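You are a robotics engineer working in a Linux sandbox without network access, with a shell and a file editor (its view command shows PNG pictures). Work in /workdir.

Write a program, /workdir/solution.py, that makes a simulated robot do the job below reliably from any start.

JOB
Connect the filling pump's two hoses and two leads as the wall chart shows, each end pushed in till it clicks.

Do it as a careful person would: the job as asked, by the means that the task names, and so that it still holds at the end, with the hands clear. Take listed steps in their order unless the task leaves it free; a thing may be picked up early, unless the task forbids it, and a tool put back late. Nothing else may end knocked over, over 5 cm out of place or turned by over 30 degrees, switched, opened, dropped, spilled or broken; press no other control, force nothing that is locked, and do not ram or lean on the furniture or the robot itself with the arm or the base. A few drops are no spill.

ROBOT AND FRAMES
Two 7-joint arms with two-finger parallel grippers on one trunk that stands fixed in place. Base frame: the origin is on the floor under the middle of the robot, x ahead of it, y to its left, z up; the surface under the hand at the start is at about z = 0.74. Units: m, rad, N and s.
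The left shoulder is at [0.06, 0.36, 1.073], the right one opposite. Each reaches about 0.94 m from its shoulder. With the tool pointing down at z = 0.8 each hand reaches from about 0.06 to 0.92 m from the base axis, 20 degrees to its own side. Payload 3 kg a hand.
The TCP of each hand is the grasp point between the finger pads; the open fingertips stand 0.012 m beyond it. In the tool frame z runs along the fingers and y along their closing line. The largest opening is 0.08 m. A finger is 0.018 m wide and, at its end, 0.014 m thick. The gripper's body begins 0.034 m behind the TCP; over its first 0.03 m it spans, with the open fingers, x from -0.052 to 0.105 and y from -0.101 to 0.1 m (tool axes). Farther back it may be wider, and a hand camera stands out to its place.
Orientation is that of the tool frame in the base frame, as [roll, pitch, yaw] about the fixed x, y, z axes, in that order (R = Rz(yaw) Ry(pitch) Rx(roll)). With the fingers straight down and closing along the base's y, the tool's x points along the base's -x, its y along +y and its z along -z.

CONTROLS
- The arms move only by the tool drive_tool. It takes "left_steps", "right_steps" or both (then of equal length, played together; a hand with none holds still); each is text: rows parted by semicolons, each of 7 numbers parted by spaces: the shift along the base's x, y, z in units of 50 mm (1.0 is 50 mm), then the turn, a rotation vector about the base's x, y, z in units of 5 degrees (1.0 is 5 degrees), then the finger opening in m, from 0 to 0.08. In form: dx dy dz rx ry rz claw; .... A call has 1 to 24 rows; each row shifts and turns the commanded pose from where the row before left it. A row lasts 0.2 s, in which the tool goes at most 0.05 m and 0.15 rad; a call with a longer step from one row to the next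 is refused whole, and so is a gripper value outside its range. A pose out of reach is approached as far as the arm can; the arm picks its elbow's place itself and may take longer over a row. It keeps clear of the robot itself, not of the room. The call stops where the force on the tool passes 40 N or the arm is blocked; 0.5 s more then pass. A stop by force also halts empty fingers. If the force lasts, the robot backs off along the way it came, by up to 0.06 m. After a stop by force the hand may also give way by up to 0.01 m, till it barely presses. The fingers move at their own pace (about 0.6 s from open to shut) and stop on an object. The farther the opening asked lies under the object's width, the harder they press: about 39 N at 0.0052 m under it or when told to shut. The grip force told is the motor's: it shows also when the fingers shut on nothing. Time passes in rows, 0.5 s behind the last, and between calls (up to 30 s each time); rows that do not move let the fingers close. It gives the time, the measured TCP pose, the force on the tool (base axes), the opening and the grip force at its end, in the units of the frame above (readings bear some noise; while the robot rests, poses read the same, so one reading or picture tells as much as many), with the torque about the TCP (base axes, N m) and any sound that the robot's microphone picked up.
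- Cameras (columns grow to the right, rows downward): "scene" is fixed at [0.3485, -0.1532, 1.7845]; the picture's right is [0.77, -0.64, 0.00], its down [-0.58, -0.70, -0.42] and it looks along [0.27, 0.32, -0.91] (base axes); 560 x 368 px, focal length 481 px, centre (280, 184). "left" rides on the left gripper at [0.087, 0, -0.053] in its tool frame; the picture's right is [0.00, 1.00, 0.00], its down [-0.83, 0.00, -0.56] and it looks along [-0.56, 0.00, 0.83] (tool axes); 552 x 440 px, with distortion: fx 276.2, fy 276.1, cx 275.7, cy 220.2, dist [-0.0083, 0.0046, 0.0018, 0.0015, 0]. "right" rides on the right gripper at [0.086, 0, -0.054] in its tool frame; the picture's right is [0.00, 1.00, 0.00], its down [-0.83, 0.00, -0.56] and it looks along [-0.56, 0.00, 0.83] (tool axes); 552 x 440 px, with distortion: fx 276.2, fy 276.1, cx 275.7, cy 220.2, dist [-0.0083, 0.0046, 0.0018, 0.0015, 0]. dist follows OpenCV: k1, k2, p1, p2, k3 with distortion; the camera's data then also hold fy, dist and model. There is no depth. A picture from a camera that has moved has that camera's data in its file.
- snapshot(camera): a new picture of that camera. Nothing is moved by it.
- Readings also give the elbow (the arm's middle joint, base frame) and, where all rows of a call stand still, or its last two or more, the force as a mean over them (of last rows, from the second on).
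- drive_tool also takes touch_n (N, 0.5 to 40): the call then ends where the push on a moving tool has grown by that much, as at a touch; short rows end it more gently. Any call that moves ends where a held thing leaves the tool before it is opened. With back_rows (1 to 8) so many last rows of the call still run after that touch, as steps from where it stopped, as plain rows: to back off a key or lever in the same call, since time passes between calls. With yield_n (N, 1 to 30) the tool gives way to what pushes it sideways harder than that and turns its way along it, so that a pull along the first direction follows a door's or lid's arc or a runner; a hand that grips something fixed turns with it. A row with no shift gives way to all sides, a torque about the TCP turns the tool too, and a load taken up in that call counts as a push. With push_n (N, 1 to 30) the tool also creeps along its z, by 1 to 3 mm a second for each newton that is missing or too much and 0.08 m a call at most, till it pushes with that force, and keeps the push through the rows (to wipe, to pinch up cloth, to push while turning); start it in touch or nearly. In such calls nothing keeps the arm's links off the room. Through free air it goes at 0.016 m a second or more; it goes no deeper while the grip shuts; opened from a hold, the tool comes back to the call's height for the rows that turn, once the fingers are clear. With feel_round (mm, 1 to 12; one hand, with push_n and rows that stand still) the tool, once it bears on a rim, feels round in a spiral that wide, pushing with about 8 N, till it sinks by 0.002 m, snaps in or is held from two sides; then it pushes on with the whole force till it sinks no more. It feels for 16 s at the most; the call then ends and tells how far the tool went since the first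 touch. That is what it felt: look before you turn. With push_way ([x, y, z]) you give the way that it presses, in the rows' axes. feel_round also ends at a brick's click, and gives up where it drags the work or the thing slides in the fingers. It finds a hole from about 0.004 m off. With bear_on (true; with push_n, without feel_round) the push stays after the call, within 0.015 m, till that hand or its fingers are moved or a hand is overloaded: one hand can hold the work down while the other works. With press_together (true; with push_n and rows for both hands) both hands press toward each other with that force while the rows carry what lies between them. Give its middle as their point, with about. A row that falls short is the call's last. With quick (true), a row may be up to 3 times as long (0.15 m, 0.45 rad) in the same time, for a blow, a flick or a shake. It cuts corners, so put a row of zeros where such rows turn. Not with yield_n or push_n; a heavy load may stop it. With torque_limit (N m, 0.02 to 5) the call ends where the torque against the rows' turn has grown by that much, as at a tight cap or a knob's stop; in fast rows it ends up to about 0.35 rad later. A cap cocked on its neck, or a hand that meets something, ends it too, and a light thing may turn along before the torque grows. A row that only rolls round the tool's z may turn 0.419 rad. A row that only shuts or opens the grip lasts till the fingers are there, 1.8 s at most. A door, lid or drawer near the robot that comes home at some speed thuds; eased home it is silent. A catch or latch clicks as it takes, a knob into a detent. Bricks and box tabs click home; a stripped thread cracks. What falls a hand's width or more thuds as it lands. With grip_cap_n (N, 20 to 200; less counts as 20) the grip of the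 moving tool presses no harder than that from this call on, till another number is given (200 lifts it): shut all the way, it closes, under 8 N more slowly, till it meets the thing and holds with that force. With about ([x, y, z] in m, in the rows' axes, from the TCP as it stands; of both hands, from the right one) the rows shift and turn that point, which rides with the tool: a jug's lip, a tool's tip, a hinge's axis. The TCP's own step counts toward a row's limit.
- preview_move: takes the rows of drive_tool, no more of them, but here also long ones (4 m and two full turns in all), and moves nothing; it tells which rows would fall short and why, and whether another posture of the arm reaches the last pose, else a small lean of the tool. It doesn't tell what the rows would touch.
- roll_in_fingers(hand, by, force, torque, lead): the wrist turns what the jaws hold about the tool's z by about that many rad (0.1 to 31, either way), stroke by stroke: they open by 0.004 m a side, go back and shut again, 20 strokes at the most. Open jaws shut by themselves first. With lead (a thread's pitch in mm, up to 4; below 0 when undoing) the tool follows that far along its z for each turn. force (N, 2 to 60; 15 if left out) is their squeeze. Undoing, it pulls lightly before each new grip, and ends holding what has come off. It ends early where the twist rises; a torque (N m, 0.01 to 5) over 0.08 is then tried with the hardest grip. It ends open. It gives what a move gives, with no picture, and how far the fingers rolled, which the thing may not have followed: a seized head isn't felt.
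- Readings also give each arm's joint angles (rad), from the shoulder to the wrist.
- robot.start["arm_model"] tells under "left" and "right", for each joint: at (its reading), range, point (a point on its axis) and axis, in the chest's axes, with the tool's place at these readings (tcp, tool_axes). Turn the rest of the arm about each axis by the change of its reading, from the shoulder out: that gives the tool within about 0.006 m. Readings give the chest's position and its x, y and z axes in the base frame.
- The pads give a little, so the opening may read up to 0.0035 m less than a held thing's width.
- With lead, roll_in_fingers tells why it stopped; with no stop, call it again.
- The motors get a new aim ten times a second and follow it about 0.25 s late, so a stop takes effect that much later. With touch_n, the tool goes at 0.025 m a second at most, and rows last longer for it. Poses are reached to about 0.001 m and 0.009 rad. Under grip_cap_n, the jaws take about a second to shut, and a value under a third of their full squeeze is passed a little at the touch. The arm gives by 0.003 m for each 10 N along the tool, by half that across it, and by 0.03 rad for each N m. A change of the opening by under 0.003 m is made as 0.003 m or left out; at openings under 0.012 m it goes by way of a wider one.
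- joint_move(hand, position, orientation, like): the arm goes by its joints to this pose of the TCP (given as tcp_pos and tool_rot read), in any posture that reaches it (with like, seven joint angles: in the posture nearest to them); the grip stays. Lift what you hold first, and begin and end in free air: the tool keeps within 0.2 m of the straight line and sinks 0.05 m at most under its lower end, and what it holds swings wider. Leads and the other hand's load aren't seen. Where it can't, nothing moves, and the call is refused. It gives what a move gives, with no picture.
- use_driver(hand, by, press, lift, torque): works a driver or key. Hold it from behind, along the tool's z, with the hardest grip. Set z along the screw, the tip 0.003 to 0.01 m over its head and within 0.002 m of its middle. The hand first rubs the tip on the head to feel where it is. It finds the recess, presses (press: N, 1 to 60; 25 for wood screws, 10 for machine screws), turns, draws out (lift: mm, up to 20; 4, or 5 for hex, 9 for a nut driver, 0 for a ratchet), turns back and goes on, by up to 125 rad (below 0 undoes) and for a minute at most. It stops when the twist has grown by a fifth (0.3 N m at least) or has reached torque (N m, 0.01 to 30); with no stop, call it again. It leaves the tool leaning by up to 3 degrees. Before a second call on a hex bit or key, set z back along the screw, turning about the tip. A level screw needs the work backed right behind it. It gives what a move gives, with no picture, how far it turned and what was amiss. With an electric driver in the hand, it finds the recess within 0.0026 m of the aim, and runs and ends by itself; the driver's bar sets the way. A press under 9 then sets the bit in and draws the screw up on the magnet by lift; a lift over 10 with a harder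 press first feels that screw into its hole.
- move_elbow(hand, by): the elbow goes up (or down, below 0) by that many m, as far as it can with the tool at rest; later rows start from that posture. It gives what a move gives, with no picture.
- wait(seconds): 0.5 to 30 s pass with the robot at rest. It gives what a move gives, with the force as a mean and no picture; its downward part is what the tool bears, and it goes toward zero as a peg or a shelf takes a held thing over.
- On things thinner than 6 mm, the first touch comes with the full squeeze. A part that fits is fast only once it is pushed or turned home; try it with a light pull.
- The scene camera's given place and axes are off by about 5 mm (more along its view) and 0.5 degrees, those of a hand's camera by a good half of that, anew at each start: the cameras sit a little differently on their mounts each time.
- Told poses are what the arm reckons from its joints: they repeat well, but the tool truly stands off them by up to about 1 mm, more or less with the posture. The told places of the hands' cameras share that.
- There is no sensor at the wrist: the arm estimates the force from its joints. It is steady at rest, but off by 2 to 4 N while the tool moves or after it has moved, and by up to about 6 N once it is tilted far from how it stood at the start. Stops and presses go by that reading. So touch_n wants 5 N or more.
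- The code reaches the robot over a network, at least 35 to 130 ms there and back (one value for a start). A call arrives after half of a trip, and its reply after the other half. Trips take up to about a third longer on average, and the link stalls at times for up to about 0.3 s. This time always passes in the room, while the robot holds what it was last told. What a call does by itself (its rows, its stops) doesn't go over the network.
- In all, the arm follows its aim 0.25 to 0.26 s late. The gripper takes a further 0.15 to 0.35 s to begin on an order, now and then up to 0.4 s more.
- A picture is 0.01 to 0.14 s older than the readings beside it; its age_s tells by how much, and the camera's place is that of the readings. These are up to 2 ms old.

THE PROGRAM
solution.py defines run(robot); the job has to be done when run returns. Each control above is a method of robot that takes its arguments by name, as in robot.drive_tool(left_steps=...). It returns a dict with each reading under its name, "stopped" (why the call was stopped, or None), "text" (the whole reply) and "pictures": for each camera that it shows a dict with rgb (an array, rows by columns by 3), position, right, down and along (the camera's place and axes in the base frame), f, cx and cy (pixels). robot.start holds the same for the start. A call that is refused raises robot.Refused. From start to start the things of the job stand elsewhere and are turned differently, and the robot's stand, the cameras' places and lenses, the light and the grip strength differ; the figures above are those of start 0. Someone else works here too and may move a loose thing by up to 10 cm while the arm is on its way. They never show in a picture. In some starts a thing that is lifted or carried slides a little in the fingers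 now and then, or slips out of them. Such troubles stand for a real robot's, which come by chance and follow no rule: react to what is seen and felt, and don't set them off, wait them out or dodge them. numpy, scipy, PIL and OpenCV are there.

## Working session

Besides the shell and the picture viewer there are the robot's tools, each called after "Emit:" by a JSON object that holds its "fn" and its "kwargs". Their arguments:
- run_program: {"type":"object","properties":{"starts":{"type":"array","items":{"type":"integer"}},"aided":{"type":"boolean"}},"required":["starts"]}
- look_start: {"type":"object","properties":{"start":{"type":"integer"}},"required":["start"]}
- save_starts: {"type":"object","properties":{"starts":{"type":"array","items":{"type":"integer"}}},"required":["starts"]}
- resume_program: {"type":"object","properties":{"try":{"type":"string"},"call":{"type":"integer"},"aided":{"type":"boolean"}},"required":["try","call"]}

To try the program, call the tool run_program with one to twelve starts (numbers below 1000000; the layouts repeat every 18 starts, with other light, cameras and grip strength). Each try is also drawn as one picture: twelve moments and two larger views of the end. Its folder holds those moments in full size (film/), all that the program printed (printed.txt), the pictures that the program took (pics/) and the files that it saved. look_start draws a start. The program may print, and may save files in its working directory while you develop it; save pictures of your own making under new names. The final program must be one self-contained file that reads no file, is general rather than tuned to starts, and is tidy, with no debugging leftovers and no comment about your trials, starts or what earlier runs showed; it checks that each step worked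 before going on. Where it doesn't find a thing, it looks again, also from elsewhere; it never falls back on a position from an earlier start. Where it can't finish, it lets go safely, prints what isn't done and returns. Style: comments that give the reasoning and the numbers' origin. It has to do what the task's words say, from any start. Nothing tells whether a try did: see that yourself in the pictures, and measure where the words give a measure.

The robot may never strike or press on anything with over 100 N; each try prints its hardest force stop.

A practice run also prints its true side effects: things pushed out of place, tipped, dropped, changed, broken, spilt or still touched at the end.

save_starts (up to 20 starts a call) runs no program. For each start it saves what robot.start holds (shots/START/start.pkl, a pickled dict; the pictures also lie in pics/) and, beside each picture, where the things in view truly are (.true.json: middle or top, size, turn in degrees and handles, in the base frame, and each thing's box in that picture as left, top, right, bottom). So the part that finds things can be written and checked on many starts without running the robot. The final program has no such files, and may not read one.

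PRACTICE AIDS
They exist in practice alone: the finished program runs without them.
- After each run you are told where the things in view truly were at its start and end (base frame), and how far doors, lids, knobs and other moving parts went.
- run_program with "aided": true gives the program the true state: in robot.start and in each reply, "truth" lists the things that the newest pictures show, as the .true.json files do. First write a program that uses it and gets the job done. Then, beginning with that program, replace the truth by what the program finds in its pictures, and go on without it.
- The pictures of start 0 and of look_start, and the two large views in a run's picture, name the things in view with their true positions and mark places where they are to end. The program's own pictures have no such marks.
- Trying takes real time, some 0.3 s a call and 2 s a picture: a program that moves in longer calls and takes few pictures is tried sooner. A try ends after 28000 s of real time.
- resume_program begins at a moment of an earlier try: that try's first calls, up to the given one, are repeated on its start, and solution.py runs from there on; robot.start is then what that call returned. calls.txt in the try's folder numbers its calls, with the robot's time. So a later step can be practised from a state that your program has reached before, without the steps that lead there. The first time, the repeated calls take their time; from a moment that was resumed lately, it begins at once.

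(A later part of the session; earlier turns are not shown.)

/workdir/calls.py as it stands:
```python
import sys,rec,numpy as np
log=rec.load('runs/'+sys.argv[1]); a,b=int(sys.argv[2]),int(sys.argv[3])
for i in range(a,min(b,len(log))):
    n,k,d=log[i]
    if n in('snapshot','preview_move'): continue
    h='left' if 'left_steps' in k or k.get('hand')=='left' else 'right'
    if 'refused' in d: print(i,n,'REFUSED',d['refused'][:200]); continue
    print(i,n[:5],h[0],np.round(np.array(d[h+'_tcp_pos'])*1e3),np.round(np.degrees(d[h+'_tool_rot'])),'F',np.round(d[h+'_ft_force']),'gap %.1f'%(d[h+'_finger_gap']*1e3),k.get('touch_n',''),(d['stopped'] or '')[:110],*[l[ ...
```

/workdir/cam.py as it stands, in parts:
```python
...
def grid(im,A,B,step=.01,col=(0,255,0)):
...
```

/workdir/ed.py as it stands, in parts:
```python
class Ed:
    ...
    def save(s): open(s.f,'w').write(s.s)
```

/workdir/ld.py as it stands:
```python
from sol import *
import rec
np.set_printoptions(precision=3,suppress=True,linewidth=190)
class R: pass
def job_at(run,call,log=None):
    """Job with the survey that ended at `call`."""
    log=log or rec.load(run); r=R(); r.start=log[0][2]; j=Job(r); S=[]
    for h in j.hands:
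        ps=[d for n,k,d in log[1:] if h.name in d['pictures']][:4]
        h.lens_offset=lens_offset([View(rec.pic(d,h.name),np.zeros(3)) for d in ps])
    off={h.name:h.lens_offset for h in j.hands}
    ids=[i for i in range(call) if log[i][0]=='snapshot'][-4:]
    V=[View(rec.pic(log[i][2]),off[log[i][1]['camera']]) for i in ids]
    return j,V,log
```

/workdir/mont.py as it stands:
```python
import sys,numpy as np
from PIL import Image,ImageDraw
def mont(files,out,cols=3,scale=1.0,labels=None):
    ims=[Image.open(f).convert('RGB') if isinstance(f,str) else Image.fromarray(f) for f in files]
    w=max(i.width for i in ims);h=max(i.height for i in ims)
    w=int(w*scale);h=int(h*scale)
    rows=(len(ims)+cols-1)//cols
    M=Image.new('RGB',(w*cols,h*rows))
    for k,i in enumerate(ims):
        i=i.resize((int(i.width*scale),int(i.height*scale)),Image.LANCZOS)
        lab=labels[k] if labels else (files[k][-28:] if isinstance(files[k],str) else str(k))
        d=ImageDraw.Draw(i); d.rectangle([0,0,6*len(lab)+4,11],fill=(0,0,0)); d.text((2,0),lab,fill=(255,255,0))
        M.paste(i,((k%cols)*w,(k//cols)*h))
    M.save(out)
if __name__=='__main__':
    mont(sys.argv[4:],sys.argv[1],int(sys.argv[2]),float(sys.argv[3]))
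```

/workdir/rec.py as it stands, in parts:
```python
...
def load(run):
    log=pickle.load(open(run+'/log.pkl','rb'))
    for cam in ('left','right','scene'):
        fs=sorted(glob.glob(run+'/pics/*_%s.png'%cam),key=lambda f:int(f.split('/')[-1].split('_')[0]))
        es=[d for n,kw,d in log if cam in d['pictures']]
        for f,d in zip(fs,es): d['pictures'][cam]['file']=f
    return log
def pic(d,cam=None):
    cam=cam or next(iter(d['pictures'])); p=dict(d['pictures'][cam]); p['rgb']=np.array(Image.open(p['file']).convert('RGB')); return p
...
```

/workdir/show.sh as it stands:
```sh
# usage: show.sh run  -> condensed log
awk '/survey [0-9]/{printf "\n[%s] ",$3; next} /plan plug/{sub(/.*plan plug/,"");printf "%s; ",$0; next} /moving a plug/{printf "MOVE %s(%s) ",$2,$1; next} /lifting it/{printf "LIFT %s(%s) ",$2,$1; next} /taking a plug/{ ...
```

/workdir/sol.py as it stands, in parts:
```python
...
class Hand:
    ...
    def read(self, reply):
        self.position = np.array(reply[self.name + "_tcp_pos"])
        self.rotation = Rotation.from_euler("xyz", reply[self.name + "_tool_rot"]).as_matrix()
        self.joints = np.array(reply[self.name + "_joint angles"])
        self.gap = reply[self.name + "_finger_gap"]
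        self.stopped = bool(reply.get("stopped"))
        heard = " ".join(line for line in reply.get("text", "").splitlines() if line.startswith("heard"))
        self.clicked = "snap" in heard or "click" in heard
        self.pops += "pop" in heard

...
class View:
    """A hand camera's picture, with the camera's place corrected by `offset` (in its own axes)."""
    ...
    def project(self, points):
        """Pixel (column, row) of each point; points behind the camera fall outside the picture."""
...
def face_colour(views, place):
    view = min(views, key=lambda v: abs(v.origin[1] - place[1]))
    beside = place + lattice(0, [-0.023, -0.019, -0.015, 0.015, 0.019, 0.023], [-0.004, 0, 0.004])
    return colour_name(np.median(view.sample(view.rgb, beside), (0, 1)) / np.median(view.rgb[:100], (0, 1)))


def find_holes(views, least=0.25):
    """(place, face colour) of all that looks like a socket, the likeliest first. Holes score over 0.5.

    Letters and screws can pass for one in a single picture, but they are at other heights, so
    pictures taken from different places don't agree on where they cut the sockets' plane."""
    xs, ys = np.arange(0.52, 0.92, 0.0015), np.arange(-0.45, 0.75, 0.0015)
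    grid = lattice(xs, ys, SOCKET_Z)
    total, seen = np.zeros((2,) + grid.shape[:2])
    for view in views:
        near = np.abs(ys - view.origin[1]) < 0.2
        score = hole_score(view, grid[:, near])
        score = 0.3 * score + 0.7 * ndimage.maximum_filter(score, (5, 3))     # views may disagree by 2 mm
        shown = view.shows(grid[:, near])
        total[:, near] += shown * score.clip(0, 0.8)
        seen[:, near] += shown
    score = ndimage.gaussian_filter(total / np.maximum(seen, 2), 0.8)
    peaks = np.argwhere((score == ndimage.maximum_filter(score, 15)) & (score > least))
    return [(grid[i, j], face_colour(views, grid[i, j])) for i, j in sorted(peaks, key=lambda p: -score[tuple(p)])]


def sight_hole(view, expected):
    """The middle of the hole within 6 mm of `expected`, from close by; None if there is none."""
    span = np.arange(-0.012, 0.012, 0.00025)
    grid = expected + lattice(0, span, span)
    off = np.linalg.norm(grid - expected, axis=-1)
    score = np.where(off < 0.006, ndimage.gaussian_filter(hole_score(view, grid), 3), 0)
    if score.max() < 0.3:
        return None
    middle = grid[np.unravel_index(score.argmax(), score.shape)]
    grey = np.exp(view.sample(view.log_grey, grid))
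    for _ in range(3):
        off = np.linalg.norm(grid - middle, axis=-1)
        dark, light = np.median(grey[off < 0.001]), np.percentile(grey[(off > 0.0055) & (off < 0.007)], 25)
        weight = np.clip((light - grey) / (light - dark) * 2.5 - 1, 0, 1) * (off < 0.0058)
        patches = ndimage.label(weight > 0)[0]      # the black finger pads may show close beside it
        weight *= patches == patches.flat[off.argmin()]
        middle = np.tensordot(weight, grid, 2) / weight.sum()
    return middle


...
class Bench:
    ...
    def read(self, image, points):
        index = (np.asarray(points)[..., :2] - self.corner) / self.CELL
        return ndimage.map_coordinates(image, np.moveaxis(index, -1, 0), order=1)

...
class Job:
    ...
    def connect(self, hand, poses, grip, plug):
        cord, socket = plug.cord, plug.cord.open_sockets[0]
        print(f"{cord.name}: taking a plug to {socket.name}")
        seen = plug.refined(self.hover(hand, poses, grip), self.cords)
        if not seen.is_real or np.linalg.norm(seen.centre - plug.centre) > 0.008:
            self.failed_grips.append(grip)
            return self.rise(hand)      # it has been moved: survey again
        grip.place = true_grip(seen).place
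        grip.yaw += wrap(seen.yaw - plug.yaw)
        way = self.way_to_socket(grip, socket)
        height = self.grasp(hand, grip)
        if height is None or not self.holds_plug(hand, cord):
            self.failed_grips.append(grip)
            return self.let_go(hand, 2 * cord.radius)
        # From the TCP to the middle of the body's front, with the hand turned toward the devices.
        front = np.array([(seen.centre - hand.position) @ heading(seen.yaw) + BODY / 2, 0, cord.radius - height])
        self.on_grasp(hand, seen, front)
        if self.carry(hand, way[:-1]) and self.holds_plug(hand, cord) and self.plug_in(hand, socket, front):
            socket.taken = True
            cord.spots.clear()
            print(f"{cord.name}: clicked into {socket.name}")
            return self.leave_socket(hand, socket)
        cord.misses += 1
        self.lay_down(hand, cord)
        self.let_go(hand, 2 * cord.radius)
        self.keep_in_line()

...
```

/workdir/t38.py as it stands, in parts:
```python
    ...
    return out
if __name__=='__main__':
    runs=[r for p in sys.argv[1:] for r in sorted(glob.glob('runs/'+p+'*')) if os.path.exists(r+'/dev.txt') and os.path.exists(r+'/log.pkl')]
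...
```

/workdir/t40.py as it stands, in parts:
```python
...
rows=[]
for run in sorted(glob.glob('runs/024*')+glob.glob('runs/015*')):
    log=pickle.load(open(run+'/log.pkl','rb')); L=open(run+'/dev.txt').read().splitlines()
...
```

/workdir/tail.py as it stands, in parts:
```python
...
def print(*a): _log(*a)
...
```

Emit:
{"fn": "run_program", "kwargs": {"starts": [72,73,75,77,79,82], "aided": true}}

```text
start 72: the program ran to its end; ended at 1484 s after 934 calls; force stops 2, the hardest at 40 N; side effects: none; picture: runs/026_start72/film.png
truly, at the start (base frame, m): blue hose middle [0.507, 0.19, 0.745]; blue coupling middle [0.44, 0.464, 0.748], turned -135.0 degrees; blue coupling middle [0.598, -0.078, 0.749], turned 113.0 degrees; red hose middle [0.561, 0.065, 0.744]; red coupling middle [0.589, 0.346, 0.748], turned -135.0 degrees; red coupling middle [0.535, -0.217, 0.748], turned -66.0 degrees; black lead middle [0.619, 0.238, 0.743]; black plug middle [0.662, 0.422, 0.746], turned 165.0 degrees; black plug middle [0.619, 0.052, 0.747], turned 110.0 degrees; yellow lead middle [0.614, 0.009, 0.743]; yellow plug middle [0.593, 0.2, 0.746], turned 57.0 degrees; yellow plug middle [0.631, -0.182, 0.746], turned 24.0 degrees; white supply can middle [0.753, 0.441, 0.838], turned -96.0 degrees; power unit middle [0.745, 0.305, 0.785], turned -97.0 degrees; yellow switch box middle [0.742, -0.091, 0.787], turned -90.0 degrees; nozzle stand middle [0.73, -0.221, 0.853], turned -95.0 degrees
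truly, at the end (base frame, m): blue hose middle [0.586, 0.292, 0.764]; blue coupling middle [0.715, 0.442, 0.79], turned -161.0 degrees; blue coupling middle [0.715, 0.134, 0.79], turned 40.0 degrees; red hose middle [0.578, -0.066, 0.765]; red coupling middle [0.715, 0.076, 0.79], turned 162.0 degrees; red coupling middle [0.704, -0.218, 0.79], turned -158.0 degrees; black lead middle [0.615, 0.241, 0.773]; black plug middle [0.711, 0.308, 0.79], turned -90.0 degrees; black plug middle [0.712, 0.192, 0.79], turned -91.0 degrees; yellow lead middle [0.616, -0.024, 0.772]; yellow plug middle [0.714, 0.018, 0.79], turned 90.0 degrees; yellow plug middle [0.714, -0.09, 0.79], turned 90.0 degrees; tester spray middle [0.376, -0.702, 0.779], turned -90.0 degrees; yellow cloth middle [0.529, -0.498, 0.758], its own corners [[0.488, -0.56, 0.743], [0.463, -0.434, 0.764], [0.56, -0.522, 0.782], [0.589, -0.623, 0.742]], 27% lying open; white tester jar middle [0.496, -0.732, 0.766], turned -90.0 degrees; teal balm jar middle [0.531, 0.756, 0.757], turned 170.0 degrees
clicks 8 takes 8 lifts 8 snags 0 drags 0 hooks 3 moves 11 rocks 0 aims 12 odd 3 cpu 91 []

start 73: the program ran to its end; ended at 2229 s after 1469 calls; force stops 0; side effects: none; picture: runs/026_start73/film.png
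truly, at the start (base frame, m): blue hose middle [0.457, 0.138, 0.744]; blue coupling middle [0.448, 0.421, 0.748], turned -161.0 degrees; blue coupling middle [0.468, -0.145, 0.748], turned -119.0 degrees; red hose middle [0.576, 0.187, 0.744]; red coupling middle [0.631, 0.465, 0.748], turned -150.0 degrees; red coupling middle [0.521, -0.09, 0.748], turned -36.0 degrees; black lead middle [0.61, 0.149, 0.744]; black plug middle [0.631, 0.336, 0.746], turned 67.0 degrees; black plug middle [0.594, -0.04, 0.746], turned 170.0 degrees; yellow lead middle [0.617, 0.056, 0.744]; yellow plug middle [0.62, 0.247, 0.746], turned -15.0 degrees; yellow plug middle [0.605, -0.134, 0.746], turned 166.0 degrees; nozzle stand middle [0.731, -0.229, 0.853], turned -90.0 degrees; yellow switch box middle [0.745, -0.097, 0.787], turned -105.0 degrees; light switch rocker middle [0.833, 0.2, 1.243], turned to 7.0 degrees (shut -7.0, open 7.0); white supply can middle [0.751, 0.427, 0.838], turned -90.0 degrees
truly, at the end (base frame, m): blue hose middle [0.584, 0.286, 0.764]; blue coupling middle [0.715, 0.427, 0.79], turned -104.0 degrees; blue coupling middle [0.715, 0.134, 0.79], turned 79.0 degrees; red hose middle [0.586, -0.072, 0.765]; red coupling middle [0.715, 0.076, 0.79], turned 109.0 degrees; red coupling middle [0.715, -0.229, 0.79], turned -133.0 degrees; black lead middle [0.617, 0.262, 0.769]; black plug middle [0.712, 0.31, 0.79], turned -101.0 degrees; black plug middle [0.712, 0.192, 0.79], turned 88.0 degrees; yellow lead middle [0.616, -0.035, 0.765]; yellow plug middle [0.714, 0.018, 0.79], turned 179.0 degrees; yellow plug middle [0.714, -0.097, 0.79], turned 139.0 degrees; tester spray middle [0.376, -0.702, 0.779], turned -90.0 degrees; yellow cloth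 middle [0.529, -0.498, 0.758], its own corners [[0.488, -0.56, 0.743], [0.463, -0.434, 0.764], [0.56, -0.522, 0.782], [0.589, -0.623, 0.742]], 27% lying open; white tester jar middle [0.496, -0.732, 0.766], turned -90.0 degrees; teal balm jar middle [0.531, 0.756, 0.757], turned 170.0 degrees
truly, parts that move: light switch rocker turns from -7 (shut) to 7 (open) degrees: 7 at the start, 7 to 7 on the way, 7 at the end
clicks 8 takes 8 lifts 3 snags 0 drags 0 hooks 0 moves 50 rocks 1 aims 15 odd 10 cpu 175 ['1468 Stopped: the cords could not be sorted out', '1470 Not done: the blue hose is not in can OUTLET.']

start 75: the program ran to its end; ended at 790 s after 493 calls; force stops 0; side effects: none; picture: runs/026_start75/film.png
truly, at the start (base frame, m): blue hose middle [0.556, 0.192, 0.744]; blue coupling middle [0.559, 0.475, 0.748], turned -153.0 degrees; blue coupling middle [0.563, -0.091, 0.748], turned -129.0 degrees; red hose middle [0.589, 0.062, 0.744]; red coupling middle [0.583, 0.344, 0.748], turned -150.0 degrees; red coupling middle [0.595, -0.221, 0.748], turned -15.0 degrees; black lead middle [0.526, 0.188, 0.743]; black plug middle [0.525, 0.377, 0.746], turned 56.0 degrees; black plug middle [0.502, 0.001, 0.746], turned 129.0 degrees; yellow lead middle [0.675, 0.002, 0.743]; yellow plug middle [0.687, 0.194, 0.746], turned 30.0 degrees; yellow plug middle [0.663, -0.19, 0.746], turned 66.0 degrees; nozzle stand middle [0.799, -0.178, 0.853], turned -101.0 degrees; yellow switch box middle [0.826, -0.05, 0.787], turned -90.0 degrees; filling pump middle [0.806, 0.15, 0.817], turned -89.0 degrees
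truly, at the end (base frame, m): blue hose middle [0.636, 0.337, 0.764]; blue coupling middle [0.765, 0.488, 0.79], turned 136.0 degrees; blue coupling middle [0.765, 0.18, 0.79], turned 76.0 degrees; red hose middle [0.634, -0.023, 0.764]; red coupling middle [0.765, 0.121, 0.79], turned 173.0 degrees; red coupling middle [0.765, -0.174, 0.79], turned -24.0 degrees; black lead middle [0.653, 0.287, 0.769]; black plug middle [0.739, 0.338, 0.79], turned -37.0 degrees; black plug middle [0.762, 0.237, 0.79], turned 17.0 degrees; yellow lead middle [0.665, 0.013, 0.767]; yellow plug middle [0.764, 0.064, 0.79], turned 103.0 degrees; yellow plug middle [0.764, -0.05, 0.79], turned -19.0 degrees; tester spray middle [0.426, -0.652, 0.779], turned -90.0 degrees; yellow cloth middle [0.579, -0.448, 0.758], its own corners [[0.538, -0.51, 0.743], [0.513, -0.384, 0.764], [0.61, -0.472, 0.782], [0.639, -0.573, 0.742]], 27% lying open; white tester jar middle [0.546, -0.682, 0.766], turned -90.0 degrees
clicks 8 takes 8 lifts 2 snags 1 drags 0 hooks 0 moves 1 rocks 0 aims 12 odd 0 cpu 66 []

start 77: the program ran to its end; ended at 767 s after 483 calls; force stops 0; side effects: none; picture: runs/026_start77/film.png
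truly, at the start (base frame, m): blue hose middle [0.442, 0.111, 0.744]; blue coupling middle [0.43, 0.393, 0.748], turned -160.0 degrees; blue coupling middle [0.453, -0.172, 0.748], turned -118.0 degrees; red hose middle [0.553, 0.038, 0.744]; red coupling middle [0.523, 0.32, 0.748], turned -151.0 degrees; red coupling middle [0.583, -0.243, 0.748], turned -9.0 degrees; black lead middle [0.569, 0.244, 0.743]; black plug middle [0.55, 0.433, 0.746], turned 44.0 degrees; black plug middle [0.615, 0.061, 0.746], turned 40.0 degrees; yellow lead middle [0.581, -0.004, 0.743]; yellow plug middle [0.548, 0.185, 0.746], turned 52.0 degrees; yellow plug middle [0.621, -0.191, 0.746], turned 87.0 degrees; yellow switch box middle [0.751, -0.08, 0.787], turned -92.0 degrees; nozzle stand middle [0.742, -0.227, 0.853], turned -82.0 degrees; power unit middle [0.738, 0.308, 0.785], turned -95.0 degrees; filling pump middle [0.776, 0.105, 0.817], turned -90.0 degrees
truly, at the end (base frame, m): blue hose middle [0.588, 0.295, 0.764]; blue coupling middle [0.715, 0.448, 0.79], turned 156.0 degrees; blue coupling middle [0.715, 0.134, 0.79], turned 65.0 degrees; red hose middle [0.586, -0.074, 0.764]; red coupling middle [0.715, 0.076, 0.79], turned 110.0 degrees; red coupling middle [0.715, -0.23, 0.79], turned 69.0 degrees; black lead middle [0.615, 0.258, 0.769]; black plug middle [0.712, 0.31, 0.79], turned 140.0 degrees; black plug middle [0.712, 0.192, 0.79], turned 90.0 degrees; yellow lead middle [0.615, -0.025, 0.767]; yellow plug middle [0.714, 0.018, 0.79], turned 167.0 degrees; yellow plug middle [0.714, -0.08, 0.79], turned -81.0 degrees; tester spray middle [0.376, -0.702, 0.779], turned -90.0 degrees; yellow cloth middle [0.529, -0.498, 0.758], its own corners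 [[0.487, -0.56, 0.743], [0.463, -0.434, 0.764], [0.56, -0.522, 0.782], [0.589, -0.623, 0.742]], 27% lying open; white tester jar middle [0.496, -0.732, 0.766], turned -90.0 degrees; teal balm jar middle [0.531, 0.756, 0.757], turned 170.0 degrees
clicks 8 takes 8 lifts 1 snags 0 drags 0 hooks 0 moves 2 rocks 0 aims 14 odd 0 cpu 41 []

start 79: the program ran to its end; ended at 1082 s after 650 calls; force stops 1, the hardest at 40 N; side effects: none; picture: runs/026_start79/film.png
truly, at the start (base frame, m): blue hose middle [0.623, 0.177, 0.745]; blue coupling middle [0.589, 0.456, 0.748], turned -166.0 degrees; blue coupling middle [0.691, -0.098, 0.748], turned -41.0 degrees; red hose middle [0.598, 0.032, 0.744]; red coupling middle [0.566, 0.313, 0.748], turned -86.0 degrees; red coupling middle [0.638, -0.249, 0.748], turned -10.0 degrees; black lead middle [0.631, 0.237, 0.744]; black plug middle [0.659, 0.424, 0.746], turned -1.0 degrees; black plug middle [0.581, 0.056, 0.753], turned -156.0 degrees; yellow lead middle [0.659, 0.037, 0.745]; yellow plug middle [0.711, 0.22, 0.746], turned -11.0 degrees; yellow plug middle [0.647, -0.153, 0.746], turned -174.0 degrees; white supply can middle [0.776, 0.438, 0.838], turned -88.0 degrees; yellow switch box middle [0.773, -0.092, 0.787], turned -93.0 degrees; nozzle stand middle [0.775, -0.228, 0.853], turned -84.0 degrees
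truly, at the end (base frame, m): blue hose middle [0.626, 0.288, 0.764]; blue coupling middle [0.75, 0.435, 0.79], turned -59.0 degrees; blue coupling middle [0.761, 0.131, 0.79], turned -9.0 degrees; red hose middle [0.624, -0.08, 0.768]; red coupling middle [0.758, 0.073, 0.79], turned -92.0 degrees; red coupling middle [0.747, -0.23, 0.79], turned -44.0 degrees; black lead middle [0.666, 0.257, 0.766]; black plug middle [0.761, 0.31, 0.79], turned -22.0 degrees; black plug middle [0.759, 0.189, 0.79], turned 88.0 degrees; yellow lead middle [0.653, -0.03, 0.767]; yellow plug middle [0.757, 0.015, 0.79], turned -92.0 degrees; yellow plug middle [0.744, -0.091, 0.79], turned -90.0 degrees; tester spray middle [0.426, -0.702, 0.779], turned -90.0 degrees; yellow cloth middle [0.579, -0.498, 0.758], its own corners [[0.538, -0.56, 0.743], [0.513, -0.434, 0.764], [0.61, -0.522, 0.782], [0.639, -0.623, 0.742]], 27% lying open; white tester jar middle [0.546, -0.732, 0.766], turned -90.0 degrees; teal balm jar middle [0.581, 0.756, 0.757], turned 170.0 degrees
truly, parts that move: light switch rocker turns from -7 (shut) to 7 (open) degrees: 7 at the start, 7 to 7 on the way, 7 at the end
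clicks 8 takes 8 lifts 3 snags 0 drags 0 hooks 0 moves 1 rocks 2 aims 21 odd 0 cpu 55 []

start 82: the program ran to its end; ended at 966 s after 593 calls; force stops 0; side effects: none; picture: runs/026_start82/film.png
truly, at the start (base frame, m): blue hose middle [0.469, 0.27, 0.744]; blue coupling middle [0.468, 0.553, 0.748], turned -162.0 degrees; blue coupling middle [0.47, -0.013, 0.748], turned -121.0 degrees; red hose middle [0.577, 0.219, 0.745]; red coupling middle [0.609, 0.5, 0.748], turned 94.0 degrees; red coupling middle [0.539, -0.062, 0.748], turned -16.0 degrees; black lead middle [0.593, 0.344, 0.743]; black plug middle [0.525, 0.522, 0.746], turned 58.0 degrees; black plug middle [0.66, 0.167, 0.746], turned -110.0 degrees; yellow lead middle [0.632, 0.07, 0.743]; yellow plug middle [0.644, 0.26, 0.747], turned 73.0 degrees; yellow plug middle [0.636, -0.122, 0.746], turned 94.0 degrees; nozzle stand middle [0.721, -0.129, 0.853], turned -88.0 degrees; yellow switch box middle [0.743, 0.001, 0.787], turned -105.0 degrees; light switch rocker middle [0.833, 0.3, 1.243], turned to 7.0 degrees (shut -7.0, open 7.0); white supply can middle [0.74, 0.541, 0.838], turned -96.0 degrees
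truly, at the end (base frame, m): blue hose middle [0.587, 0.393, 0.764]; blue coupling middle [0.715, 0.543, 0.79], turned 174.0 degrees; blue coupling middle [0.715, 0.234, 0.79], turned -5.0 degrees; red hose middle [0.577, 0.029, 0.765]; red coupling middle [0.715, 0.176, 0.79], turned 110.0 degrees; red coupling middle [0.696, -0.129, 0.79], turned 131.0 degrees; black lead middle [0.617, 0.363, 0.766]; black plug middle [0.711, 0.419, 0.79], turned -23.0 degrees; black plug middle [0.712, 0.292, 0.79], turned 90.0 degrees; yellow lead middle [0.615, 0.065, 0.768]; yellow plug middle [0.714, 0.118, 0.79], turned -119.0 degrees; yellow plug middle [0.714, 0.0, 0.79], turned 74.0 degrees; tester spray middle [0.376, -0.602, 0.779], turned -90.0 degrees; white tester jar middle [0.496, -0.632, 0.766], turned -90.0 degrees; yellow cloth middle [0.529, -0.398, 0.758], its own corners [[0.488, -0.46, 0.743], [0.463, -0.334, 0.764], [0.56, -0.422, 0.782], [0.589, -0.523, 0.742]], 27% lying open
truly, parts that move: light switch rocker turns from -7 (shut) to 7 (open) degrees: 7 at the start, 7 to 7 on the way, 7 at the end
clicks 8 takes 8 lifts 3 snags 1 drags 0 hooks 0 moves 2 rocks 0 aims 17 odd 0 cpu 36 []
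```

```bash
cd /workdir && cat > sh2.sh <<'E'
sh show.sh $1 | sed 's/aim([a-z0-9]*) p9:[-0-9.]* //g; s/ X [a-zO: |]* \([A-Z]\)/ \1/; s/ X / /' | tail -n +2 | cut -c1-${2:-200}
E
sh sh2.sh 026_start73 | sed -n '1,22p;58,66p'; tail -8 runs/026_start73/dev.txt | cut -c1-160
```

```text
[1] 58 LIFT yellow(58) [ 607.2 -125. ] yaw -101 fit 0.77 raised 0.0 to [ 511.6 -216.3]; gy -101 tilt 8 open 26 b0.0 h 14.1 gap 12.0; 
[2] 95 TAKE yellow SIGNAL(95) gy -76 tilt 30 open 35 b0.0 h 16.1 gap 12.0; p24:-32.7 rock:-26.9CLICK 
[3] 146 TAKE yellow SWITCH(146) gy 92 tilt 30 open 27 b0.0 h 15.6 gap 12.0; p24:-24.6CLICK 
[4] 180 LIFT black(180) [629.4 324.2] yaw 89 fit 0.70 raised 0.0 to [511.6 422.7]; gy -46 tilt 8 open 44 b0.031 h 14.0 gap 2.5; 
[5] 215 TAKE black DC(215) gy 110 tilt 30 open 27 b0.0 h 16.0 gap 12.0; p24:-25.3CLICK 
[6] 260 MOVE black(260) [495.7 72.6] yaw -94 fit 0.79 raised 0.0 to [515.2 193.9]; gy -98 tilt 8 open 20 b0.031 h 14.3 gap 2.8; 
[7] 290 TAKE black POWER(290) gy -77 tilt 30 open 27 b0.0 h 16.0 gap 12.0; p24:-24.3CLICK 
[8] 323 TAKE blue OUTLET(323) gy 92 tilt 30 open 31 b0.0 h 15.5 gap 15.7; p24:-25.1CLICK 
[9] 357 TAKE blue IN(357) gy -96 tilt 30 open 31 b0.0 h 16.1 gap 15.7; p24:-25.2CLICK 
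[10] 391 LIFT red(391) [524.4 -80.8] yaw -100 fit 0.81 raised 0.0 to [ 471.6 -231.3]; gy -100 tilt 8 open 30 b0.0 h 14.0 gap 15.7; 
[11] 428 TAKE red INLET(428) gy -90 tilt 30 open 31 b0.0 h 15.8 gap 15.7; p24:-27.9CLICK 
[12] 472 TAKE red OUT(472) gy 96 tilt 30 open 31 b0.0 h 16.0 gap 15.7; p24:-24.3CLICK 
[13] 531 blue hose: it has come out of can OUTLET push 0.7216 True; push 0.7218 True; 557 !! move left short [-81.7 -15. 37.8] at [498.3 545. 997.8] stopped False 557 !! move right short [ -9.2 -171.5
[14] 614 MOVE blue(614) [ 391. -352.6] yaw -145 fit 0.00 raised 0.0 UNSEEN 30 to [495.4 35.5]; 
[15] 630 MOVE blue(630) [ 391. -352.6] yaw -145 fit 0.00 raised 0.0 UNSEEN 30 to [519.8 50.9]; 
[16] 646 MOVE blue(646) [ 390.4 -351.7] yaw -147 fit 0.00 raised 0.0 UNSEEN 30 to [530.7 65. ]; 
[17] 662 
[18] 668 MOVE blue(668) [ 406.6 -354.3] yaw -143 fit 0.00 raised 0.0 UNSEEN 30 to [514.4 81.2]; 
[19] 684 MOVE blue(684) [ 390.4 -351.7] yaw -147 fit 0.00 raised 0.0 UNSEEN 30 to [525.7 95. ]; 687 !! move right short [ 2.5 18. 1.5] at [ 432.1 -309.6 1011.5] stopped False 688 !! move right short [
[20] 701 MOVE blue(701) [ 391. -352.6] yaw -145 fit 0.00 raised 0.0 UNSEEN 30 to [519.8 110.9]; 
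[21] 717 MOVE blue(717) [ 390.4 -351.7] yaw -147 fit 0.00 raised 0.0 UNSEEN 30 to [470.7 15. ]; 
[22] 733 MOVE blue(733) [ 390.4 -351.7] yaw -147 fit 0.00 raised 0.0 UNSEEN 30 to [429.1 89.5]; 
[58] 1247 MOVE blue(1247) [ 390.4 -351.7] yaw -147 fit 0.00 raised 0.0 UNSEEN 30 to [470.7 15. ]; 
[59] 1263 MOVE blue(1263) [ 389.9 -350.8] yaw -149 fit 0.00 raised 0.0 UNSEEN 30 to [485.3 260.6]; 
[60] 1279 MOVE blue(1279) [ 390.4 -351.7] yaw -147 fit 0.00 raised 0.0 UNSEEN 30 to [324.8 334.4]; 
[61] 1295 
[62] 1301 MOVE blue(1301) [ 406.6 -354.3] yaw -143 fit 0.00 raised 0.0 UNSEEN 30 to [474.8 225.9]; 
[63] 1317 MOVE blue(1317) [ 390.4 -351.7] yaw -147 fit 0.00 raised 0.0 UNSEEN 30 to [464.8 190.9]; 
[64] 1333 MOVE blue(1333) [ 391. -352.6] yaw -145 fit 0.00 raised 0.0 UNSEEN 30 to [519.4 356.2]; 
[65] 1349 MOVE blue(1349) [ 390.4 -351.7] yaw -147 fit 0.00 raised 0.0 UNSEEN 30 to [530.7 125. ]; 
[66] 1365 MOVE blue(1365) [ 390.4 -351.7] yaw -147 fit 0.00 raised 0.0 UNSEEN 30 to [453. 299.1]; 
1452 survey 72
1452 X 
1452 blue hose: moving a plug to a free spot
1452    plan plug [ 391.  -352.6] yaw -145 fit 0.00 raised 0.0 UNSEEN 30 to [484.8  70.9]
1468 survey 73
1468 X 
1468 Stopped: the cords could not be sorted out
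1470 Not done: the blue hose is not in can OUTLET.
```

```bash
cd /workdir && sh sh2.sh 026_start72 230; grep -h "snagged" runs/026*/dev.txt
```

```text
[1] 89 LIFT black(89) [618.3 56.4] yaw -71 fit 0.70 raised 0.0 to [582.3 136.3]; gy -79 tilt 8 open 20 b0.047 h 14.2 gap 3.2; 104 HOOK [('yellow plug', 0.305), ('yellow plug', 0.114)] 106 HOOK [('yellow plug', 0.3), ('yellow plug'
[2] 125 TAKE black DC(125) gy 65 tilt 30 open 35 b0.0 h 16.2 gap 12.0; p24:-25.4CLICK 
[3] 157 MOVE black(157) [577.2 82.5] yaw -90 fit 0.69 raised 7.5 to [597.3 49.3]; 
[4] 186 TAKE black POWER(186) gy -88 tilt 30 open 27 b0.0 h 16.0 gap 12.0; p24:-25.6CLICK 
[5] 218 TAKE blue OUTLET(218) gy 102 tilt 30 open 31 b0.0 h 15.7 gap 15.6; p24:-25.8CLICK 
[6] 262 MOVE blue(262) [576.7 -14.1] yaw -67 fit 0.78 raised 0.0 to [501.2 94.9]; gy -71 tilt 8 open 22 b0.047 h 14.6 gap 5.4; 
[7] 293 MOVE blue(293) [515.6 51.9] yaw -72 fit 0.78 raised 0.0 to [551.2 94.9]; gy -76 tilt 8 open 22 b0.047 h 14.2 gap 5.4; 
[8] 324 MOVE blue(324) [564.3 50.1] yaw -69 fit 0.77 raised 0.0 to [585.7 94.8]; gy -69 tilt 8 open 22 b0.047 h 14.3 gap 5.4; 
[9] 355 MOVE blue(355) [602.6 50.6] yaw -62 fit 0.81 raised 0.0 to [532.3 104.3]; gy -17 tilt 8 open 58 b0.0 h 14.2 gap 31.8; 
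[10] 379 MOVE blue(379) [602.5 50.9] yaw -62 fit 0.80 raised 0.0 to [526.2 119.9]; gy -62 tilt 8 open 22 b0.047 h 14.3 gap 5.4; 
[11] 410 MOVE blue(410) [543.7 75.3] yaw -65 fit 0.77 raised 0.0 to [582.3 125.2]; gy -69 tilt 8 open 22 b0.047 h 14.5 gap 5.4; 
[12] 441 MOVE blue(441) [603.7 83.2] yaw -57 fit 0.78 raised 0.0 to [527.3 134.3]; gy -12 tilt 8 open 58 b0.0 h 14.2 gap 32.0; 
[13] 465 MOVE blue(465) [603.2 82.7] yaw -57 fit 0.77 raised 0.0 to [512.3 210.2]; gy 119 tilt 26 open 22 b0.047 h 16.1 gap 5.2; 
[14] 496 MOVE blue(496) [534.4 167. ] yaw -53 fit 0.83 raised 0.0 to [587.3 124.3]; gy -8 tilt 8 open 58 b0.0 h 13.9 gap 31.8; 
[15] 520 MOVE blue(520) [534. 166.] yaw -52 fit 0.83 raised 7.5 to [567.3 99.3]; 
[16] 549 TAKE blue IN(549) gy -68 tilt 30 open 31 b0.0 h 15.7 gap 15.6; p24:-24.9CLICK 
[17] 594 LIFT yellow(594) [570.1 446.2] yaw 65 fit 0.84 raised 7.5 to [462.3 129.3]; 604 !! move left short [ 1.1 -0.9 4.2] at [571.1 445.2 767. ] stopped True 
[18] 616 LIFT yellow(616) [570.7 446.9] yaw 66 fit 0.89 raised 7.5 to [462.3 129.3]; 
[19] 638 LIFT yellow(638) [572.8 448.6] yaw 69 fit 0.79 raised 7.5 to [462.3 129.3]; 
[20] 660 LIFT yellow(660) [575.6 450.5] yaw 56 fit 0.84 raised 7.5 to [462.3 129.3]; 
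[21] 682 LIFT yellow(682) [577.9 450.6] yaw 56 fit 0.87 raised 7.5 to [462.3 129.3]; 692 !! move left short [0. 0.2 5.8] at [577.7 451.4 767.5] stopped True 
[22] 704 LIFT red(704) [534.1 -33.4] yaw -76 fit 0.73 raised 0.0 to [ 462.3 -165.7]; gy -76 tilt 8 open 30 b0.0 h 13.8 gap 15.6; 
[23] 740 LIFT yellow(740) [605.8 251.5] yaw 87 fit 0.69 raised 0.0 to [532.3 98.3]; gy -93 tilt 26 open 20 b0.031 h 15.9 gap 2.2; 
[24] 775 TAKE yellow SIGNAL(775) gy -66 tilt 30 open 27 b0.0 h 15.2 gap 12.0; p24:-25.4CLICK 
[25] 809 TAKE yellow SWITCH(809) gy 44 tilt 30 open 27 b0.0 h 15.8 gap 12.6; p24:-24.7CLICK 
[26] 841 TAKE red INLET(841) gy -91 tilt 30 open 31 b0.0 h 15.8 gap 15.6; p24:-25.2CLICK 
[27] 875 TAKE red OUT(875) gy 96 tilt 30 open 31 b0.0 h 15.9 gap 15.6; p24:-26.4CLICK 
[28] 
 348 red hose: it has snagged, putting it down again
 436 red hose: it has snagged, putting it down again
```

```bash
cd /workdir && python3 mont.py v/d.png 4 0.5 runs/026_start72/bench0[1256789].jpg runs/026_start72/bench1[3479].jpg runs/026_start72/bench23.jpg; cat > t41.py <<'E'
from ld import *
from PIL import Image
run='runs/026_start73'; log=rec.load(run); j,_,_=job_at(run,531,log); off={h.name:h.lens_offset for h in j.hands}
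ids=[i for i in range(531,560) if log[i][0]=='snapshot'][:8]
V=[View(rec.pic(log[i][2]),off[log[i][1]['camera']]) for i in ids]
for l in (.55,.45,.35): print(l,[(p*1e3).round().tolist()+[str(c)] for p,c in find_holes(V,l)])
P=find_holes(V,.45)[0][0]; ims=[]
for v in V:
    if abs(v.origin[1]-P[1])<.2:
        u,w=v.project(P).astype(int); im=np.pad(v.rgb,((60,60),(60,60),(0,0)))[w:w+120,u:u+120]; im=cv2.resize(np.uint8(im),None,fx=3,fy=3); cv2.circle(im,(180,180),25,(255,0,0)); ims.append(im)
Image.fromarray(np.hstack(ims)).save('v/e.png')
E
python3 t41.py; for r in 75 82; do c=$(grep snagged runs/026_start$r/dev.txt | awk '{print $1}'); python3 calls.py 026_start$r $((c-3)) $((c+3)) | cut -c1-130; done
```

```text
0.55 []
0.45 []
0.35 [[755.0, -229.0, 790.0, 'grey'], [676.0, 434.0, 790.0, 'grey'], [676.0, 420.0, 790.0, 'grey'], [694.0, -273.0, 790.0, 'grey'], [587.0, -274.0, 790.0, 'grey'], [563.0, -273.0, 790.0, 'grey']]
345 drive l [588. 334. 762.] [-180.    8.  -94.] F [ 0. -2.  2.] gap 15.4  
346 drive l [588. 334. 803.] [-180.    8.  -94.] F [ 0. -2. -1.] gap 15.4  
347 drive l [587. 322. 925.] [-180.    8.  -94.] F [ 1. -2. -3.] gap 15.4 5 stopped in row 4 (left hand): the force on the tool ch
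348 drive l [588. 334. 803.] [-180.    8.  -94.] F [-1. -1.  1.] gap 15.4  
349 drive l [588. 334. 766.] [180.   8. -94.] F [-1. -2.  1.] gap 15.4 6 
350 drive l [588. 334. 763.] [180.   8. -94.] F [-1. -2.  0.] gap 15.4 5 stopped in row 3 (left hand): the force on the tool chang
433 drive l [544. -53. 755.] [-180.    8.   84.] F [ 2. -0. -2.] gap 15.6  
434 drive l [544. -52. 802.] [180.   8.  84.] F [ 2.  1. -2.] gap 15.6  
435 drive l [541. -30. 963.] [180.   8.  84.] F [-1.  0. -2.] gap 15.6 5 stopped in row 4 (left hand): the force on the tool chang
436 drive l [544. -52. 802.] [180.   8.  84.] F [ 0. -1. -4.] gap 15.6  
437 drive l [543. -53. 766.] [180.   8.  84.] F [-0.  1. -2.] gap 15.6 6 
438 drive l [544. -52. 755.] [180.   8.  84.] F [-0. -1. -1.] gap 15.6 5 stopped in row 7 (left hand): the force on the tool changTraceback (most recent call last):
  File "/workdir/t41.py", line 7, in <module>
    P=find_holes(V,.45)[0][0]; ims=[]
      ~~~~~~~~~~~~~~~~~^^^
IndexError: list index out of range
```

View /workdir/v/d.png

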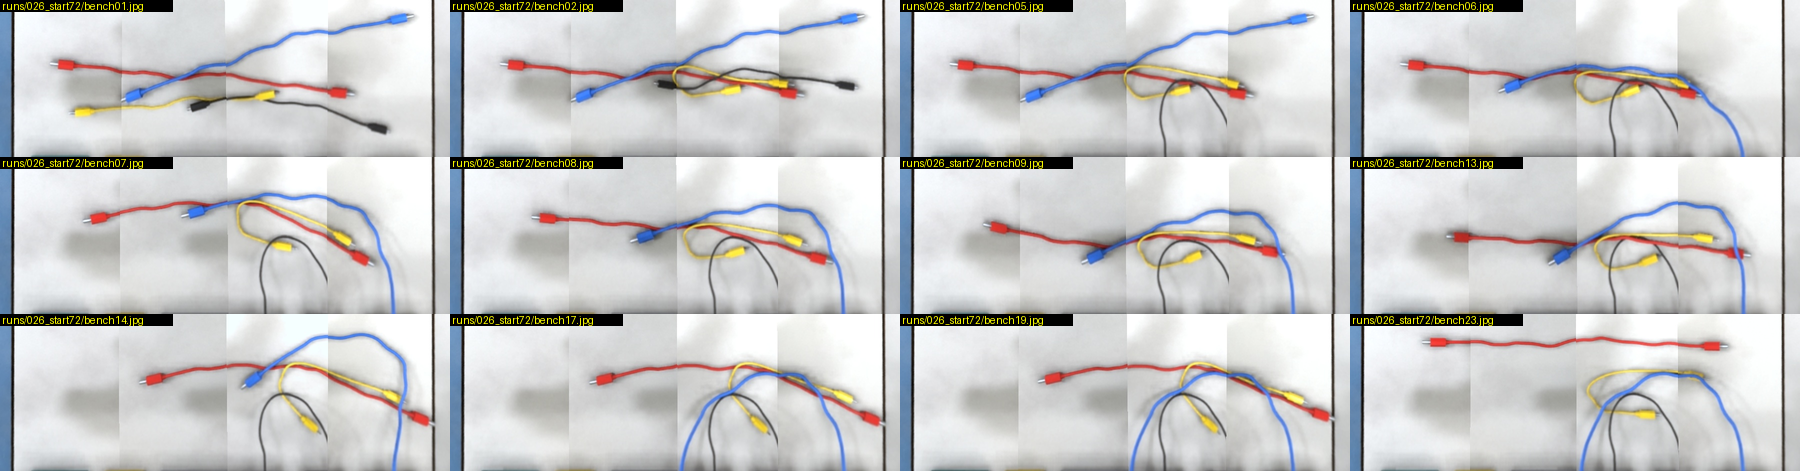

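View /workdir/v/e.png

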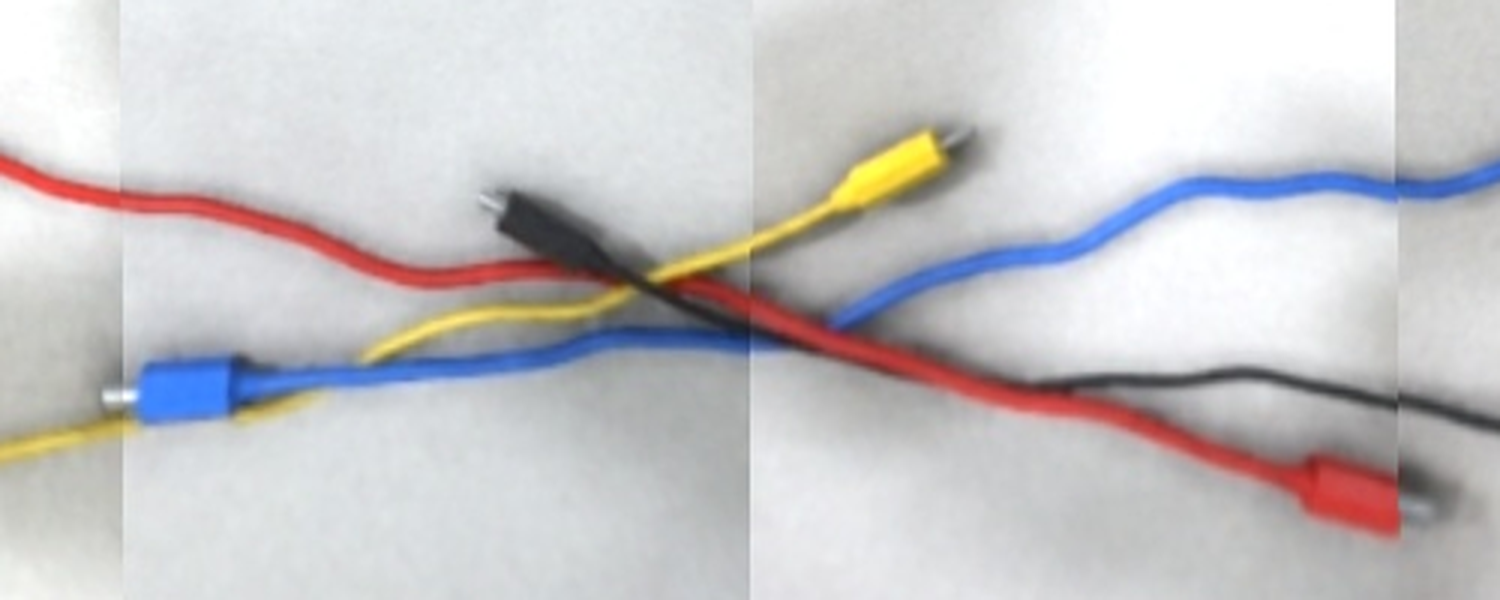

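```bash
cd /workdir && head -12 runs/026_start72/dev.txt | grep " X" ; cat > t41.py <<'E'
from ld import *
from PIL import Image
import glob,os,re
def sweeps(run):
    log=rec.load(run); j,_,_=job_at(run,30,log); off={h.name:h.lens_offset for h in j.hands}
    ids=[i for i in range(1,len(log)) if log[i][0]=='snapshot' and log[i][1]['camera']!='scene' and abs(np.degrees(log[i][2][log[i][1]['camera']+'_tool_rot'][1])-25)<1.5 and abs(log[i][2][log[i][1]['camera']+'_tcp_pos'][2]-.96)<.003]
    for k in range(0,len(ids)-7,8):
        yield ids[k],[View(rec.pic(log[i][2]),off[log[i][1]['camera']]) for i in ids[k:k+8]]
def scores(V):
    out=[]
    for l in np.arange(.7,.24,-.05): out.append(find_holes(V,l))
    return out
if __name__=='__main__':
  import sol
  src=open('sol.py').read().replace("return [(grid[i, j], face_colour(views, grid[i, j]))","return [(grid[i, j], face_colour(views, grid[i, j]),score[i,j])")
  ns={'__name__':'sol'}; exec(src[src.index('def find_holes'):src.index('def sight_hole')],sol.__dict__)
  for run in sorted(glob.glob('runs/024*')+glob.glob('runs/026*')):
    S=list(sweeps(run)); last=[int(l.split()[0]) for l in open(run+'/dev.txt') if 'clicked into' in l][-1]
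    fin=[s for s in S if s[0]>last][0][1]; m=run[5:]
    for mode in('mean','max'):
        for V in(S[1][1],fin):
            for v in V: v.log_grey=np.log(cv2.GaussianBlur(getattr(v.rgb,mode)(2),(0,0),.7)+4)
        a=[h[2] for h in sol.find_holes(S[1][1],.1)]; b=sol.find_holes(fin,.1)
        m+=' | %s open 8th %.2f 9th %.2f; final %s'%(mode,a[7],a[8],[(round(h[2],2),round(h[0][0]*1e3),str(h[1])) for h in b[:1]])
    print(m.replace('np.float64',''))
E
python3 t41.py; python3 - <<'E'
import glob,re,collections
C=collections.Counter()
for f in glob.glob('/workdir/runs/01[345]*/dev.txt')+glob.glob('/workdir/runs/02[46]*/dev.txt'):
    hose=False;rough=False
    for l in open(f):
        if 'moving a plug' in l or 'lifting it' in l: hose='hose' in l; rough=True
        if 'taking' in l: rough=False
        m=re.search(r'grip . .*open (\d+) behind (\S+) height (\S+) .* gap (\S+)',l)
        if m and rough:
            o=int(m[1]); b=float(m[2])>0; g=float(m[4]); ok=m[3]!='None' and 1.2<g<(17.8 if hose else 14)
            C[('hose' if hose else 'lead','cord' if b else 'body',o,ok)]+=1
ks=sorted({k[:3] for k in C}); print([(k,C[k+(True,)],C[k+(False,)]) for k in ks])
E
```

```text
  89 X bla:uyel Oyel | yel:ubla Obla | blu:Ored | red:ublu
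[(('hose', 'body', 24), 2, 0), (('hose', 'body', 30), 49, 1), (('hose', 'body', 36), 1, 0), (('hose', 'body', 38), 1, 0), (('hose', 'body', 42), 4, 2), (('hose', 'body', 50), 1, 0), (('hose', 'body', 58), 0, 5), (('hose', 'body', 60), 3, 0), (('hose', 'cord', 16), 1, 1), (('hose', 'cord', 22), 30, 0), (('hose', 'cord', 33), 2, 0), (('hose', 'cord', 40), 1, 0), (('hose', 'cord', 51), 1, 0), (('hose', 'cord', 65), 1, 0), (('hose', 'cord', 68), 1, 0), (('lead', 'body', 20), 1, 0), (('lead', 'body', 26), 46, 0), (('lead', 'body', 31), 1, 0), (('lead', 'body', 37), 6, 0), (('lead', 'body', 45), 2, 0), (('lead', 'body', 53), 7, 0), (('lead', 'body', 55), 1, 0), (('lead', 'cord', 14), 12, 1), (('lead', 'cord', 20), 19, 2), (('lead', 'cord', 25), 1, 0), (('lead', 'cord', 28), 2, 0), (('lead', 'cord', 31), 1, 0), (('lead', 'cord', 38), 4, 0), (('lead', 'cord', 39), 1, 0), (('lead', 'cord', 44), 1, 0)]Traceback (most recent call last):
  File "/workdir/t41.py", line 18, in <module>
    S=list(sweeps(run)); last=[int(l.split()[0]) for l in open(run+'/dev.txt') if 'clicked into' in l][-1]
  File "/workdir/t41.py", line 6, in sweeps
    ids=[i for i in range(1,len(log)) if log[i][0]=='snapshot' and log[i][1]['camera']!='scene' and abs(np.degrees(log[i][2][log[i][1]['camera']+'_tool_rot'][1])-25)<1.5 and abs(log[i][2][log[i][1]['camera']+'_tcp_pos'][2]-.96)<.003]
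                                                                                                                   ~~~~~~~~~^^^^^^^^^^^^^^^^^^^^^^^^^^^^^^^^^
KeyError: 'left_tool_rot'
```

```bash
cd /workdir && python3 - <<'E'
s=open('t41.py').read()
a=s.index("    ids=[i for"); b=s.index("    for k in range(0,len(ids)-7,8)")
s=s[:a]+"""    ids=[]
    for i in range(1,len(log)):
        n,k,d=log[i]
        if 'left_tool_rot' in d: last=d
        if n=='snapshot' and k['camera']!='scene' and abs(np.degrees(last[k['camera']+'_tool_rot'][1])-25)<1.5 and abs(last[k['camera']+'_tcp_pos'][2]-.96)<.003: ids.append(i)
"""+s[b:]
open('t41.py','w').write(s)
E
python3 t41.py
```

```text
024_start55 | mean open 8th 0.60 9th 0.39; final [((0.41), 751, 'grey')] | max open 8th 0.51 9th 0.39; final [((0.38), 686, 'grey')]
024_start56 | mean open 8th 0.65 9th 0.39; final [((0.42), 763, 'grey')] | max open 8th 0.64 9th 0.39; final [((0.39), 866, 'grey')]
024_start58 | mean open 8th 0.58 9th 0.41; final [((0.46), 764, 'grey')] | max open 8th 0.52 9th 0.39; final [((0.39), 697, 'grey')]
024_start60 | mean open 8th 0.55 9th 0.36; final [((0.39), 722, 'grey')] | max open 8th 0.42 9th 0.34; final [((0.39), 722, 'grey')]
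024_start62 | mean open 8th 0.61 9th 0.38; final [((0.39), 761, 'grey')] | max open 8th 0.61 9th 0.38; final [((0.38), 704, 'teal')]
024_start63 | mean open 8th 0.65 9th 0.43; final [((0.41), 865, 'grey')] | max open 8th 0.64 9th 0.44; final [((0.41), 865, 'grey')]
026_start72 | mean open 8th 0.68 9th 0.39; final [((0.44), 676, 'grey')] | max open 8th 0.67 9th 0.39; final [((0.45), 676, 'grey')]
026_start73 | mean open 8th 0.62 9th 0.38; final [((0.46), 676, 'grey')] | max open 8th 0.50 9th 0.39; final [((0.49), 676, 'grey')]
026_start75 | mean open 8th 0.44 9th 0.37; final [((0.37), 772, 'grey')] | max open 8th 0.44 9th 0.38; final [((0.36), 773, 'grey')]
026_start77 | mean open 8th 0.56 9th 0.39; final [((0.43), 763, 'grey')] | max open 8th 0.53 9th 0.39; final [((0.39), 700, 'teal')]
026_start79 | mean open 8th 0.44 9th 0.38; final [((0.38), 797, 'grey')] | max open 8th 0.40 9th 0.37; final [((0.38), 725, 'grey')]
026_start82 | mean open 8th 0.67 9th 0.49; final [((0.39), 703, 'grey')] | max open 8th 0.63 9th 0.48; final [((0.39), 703, 'grey')]
```

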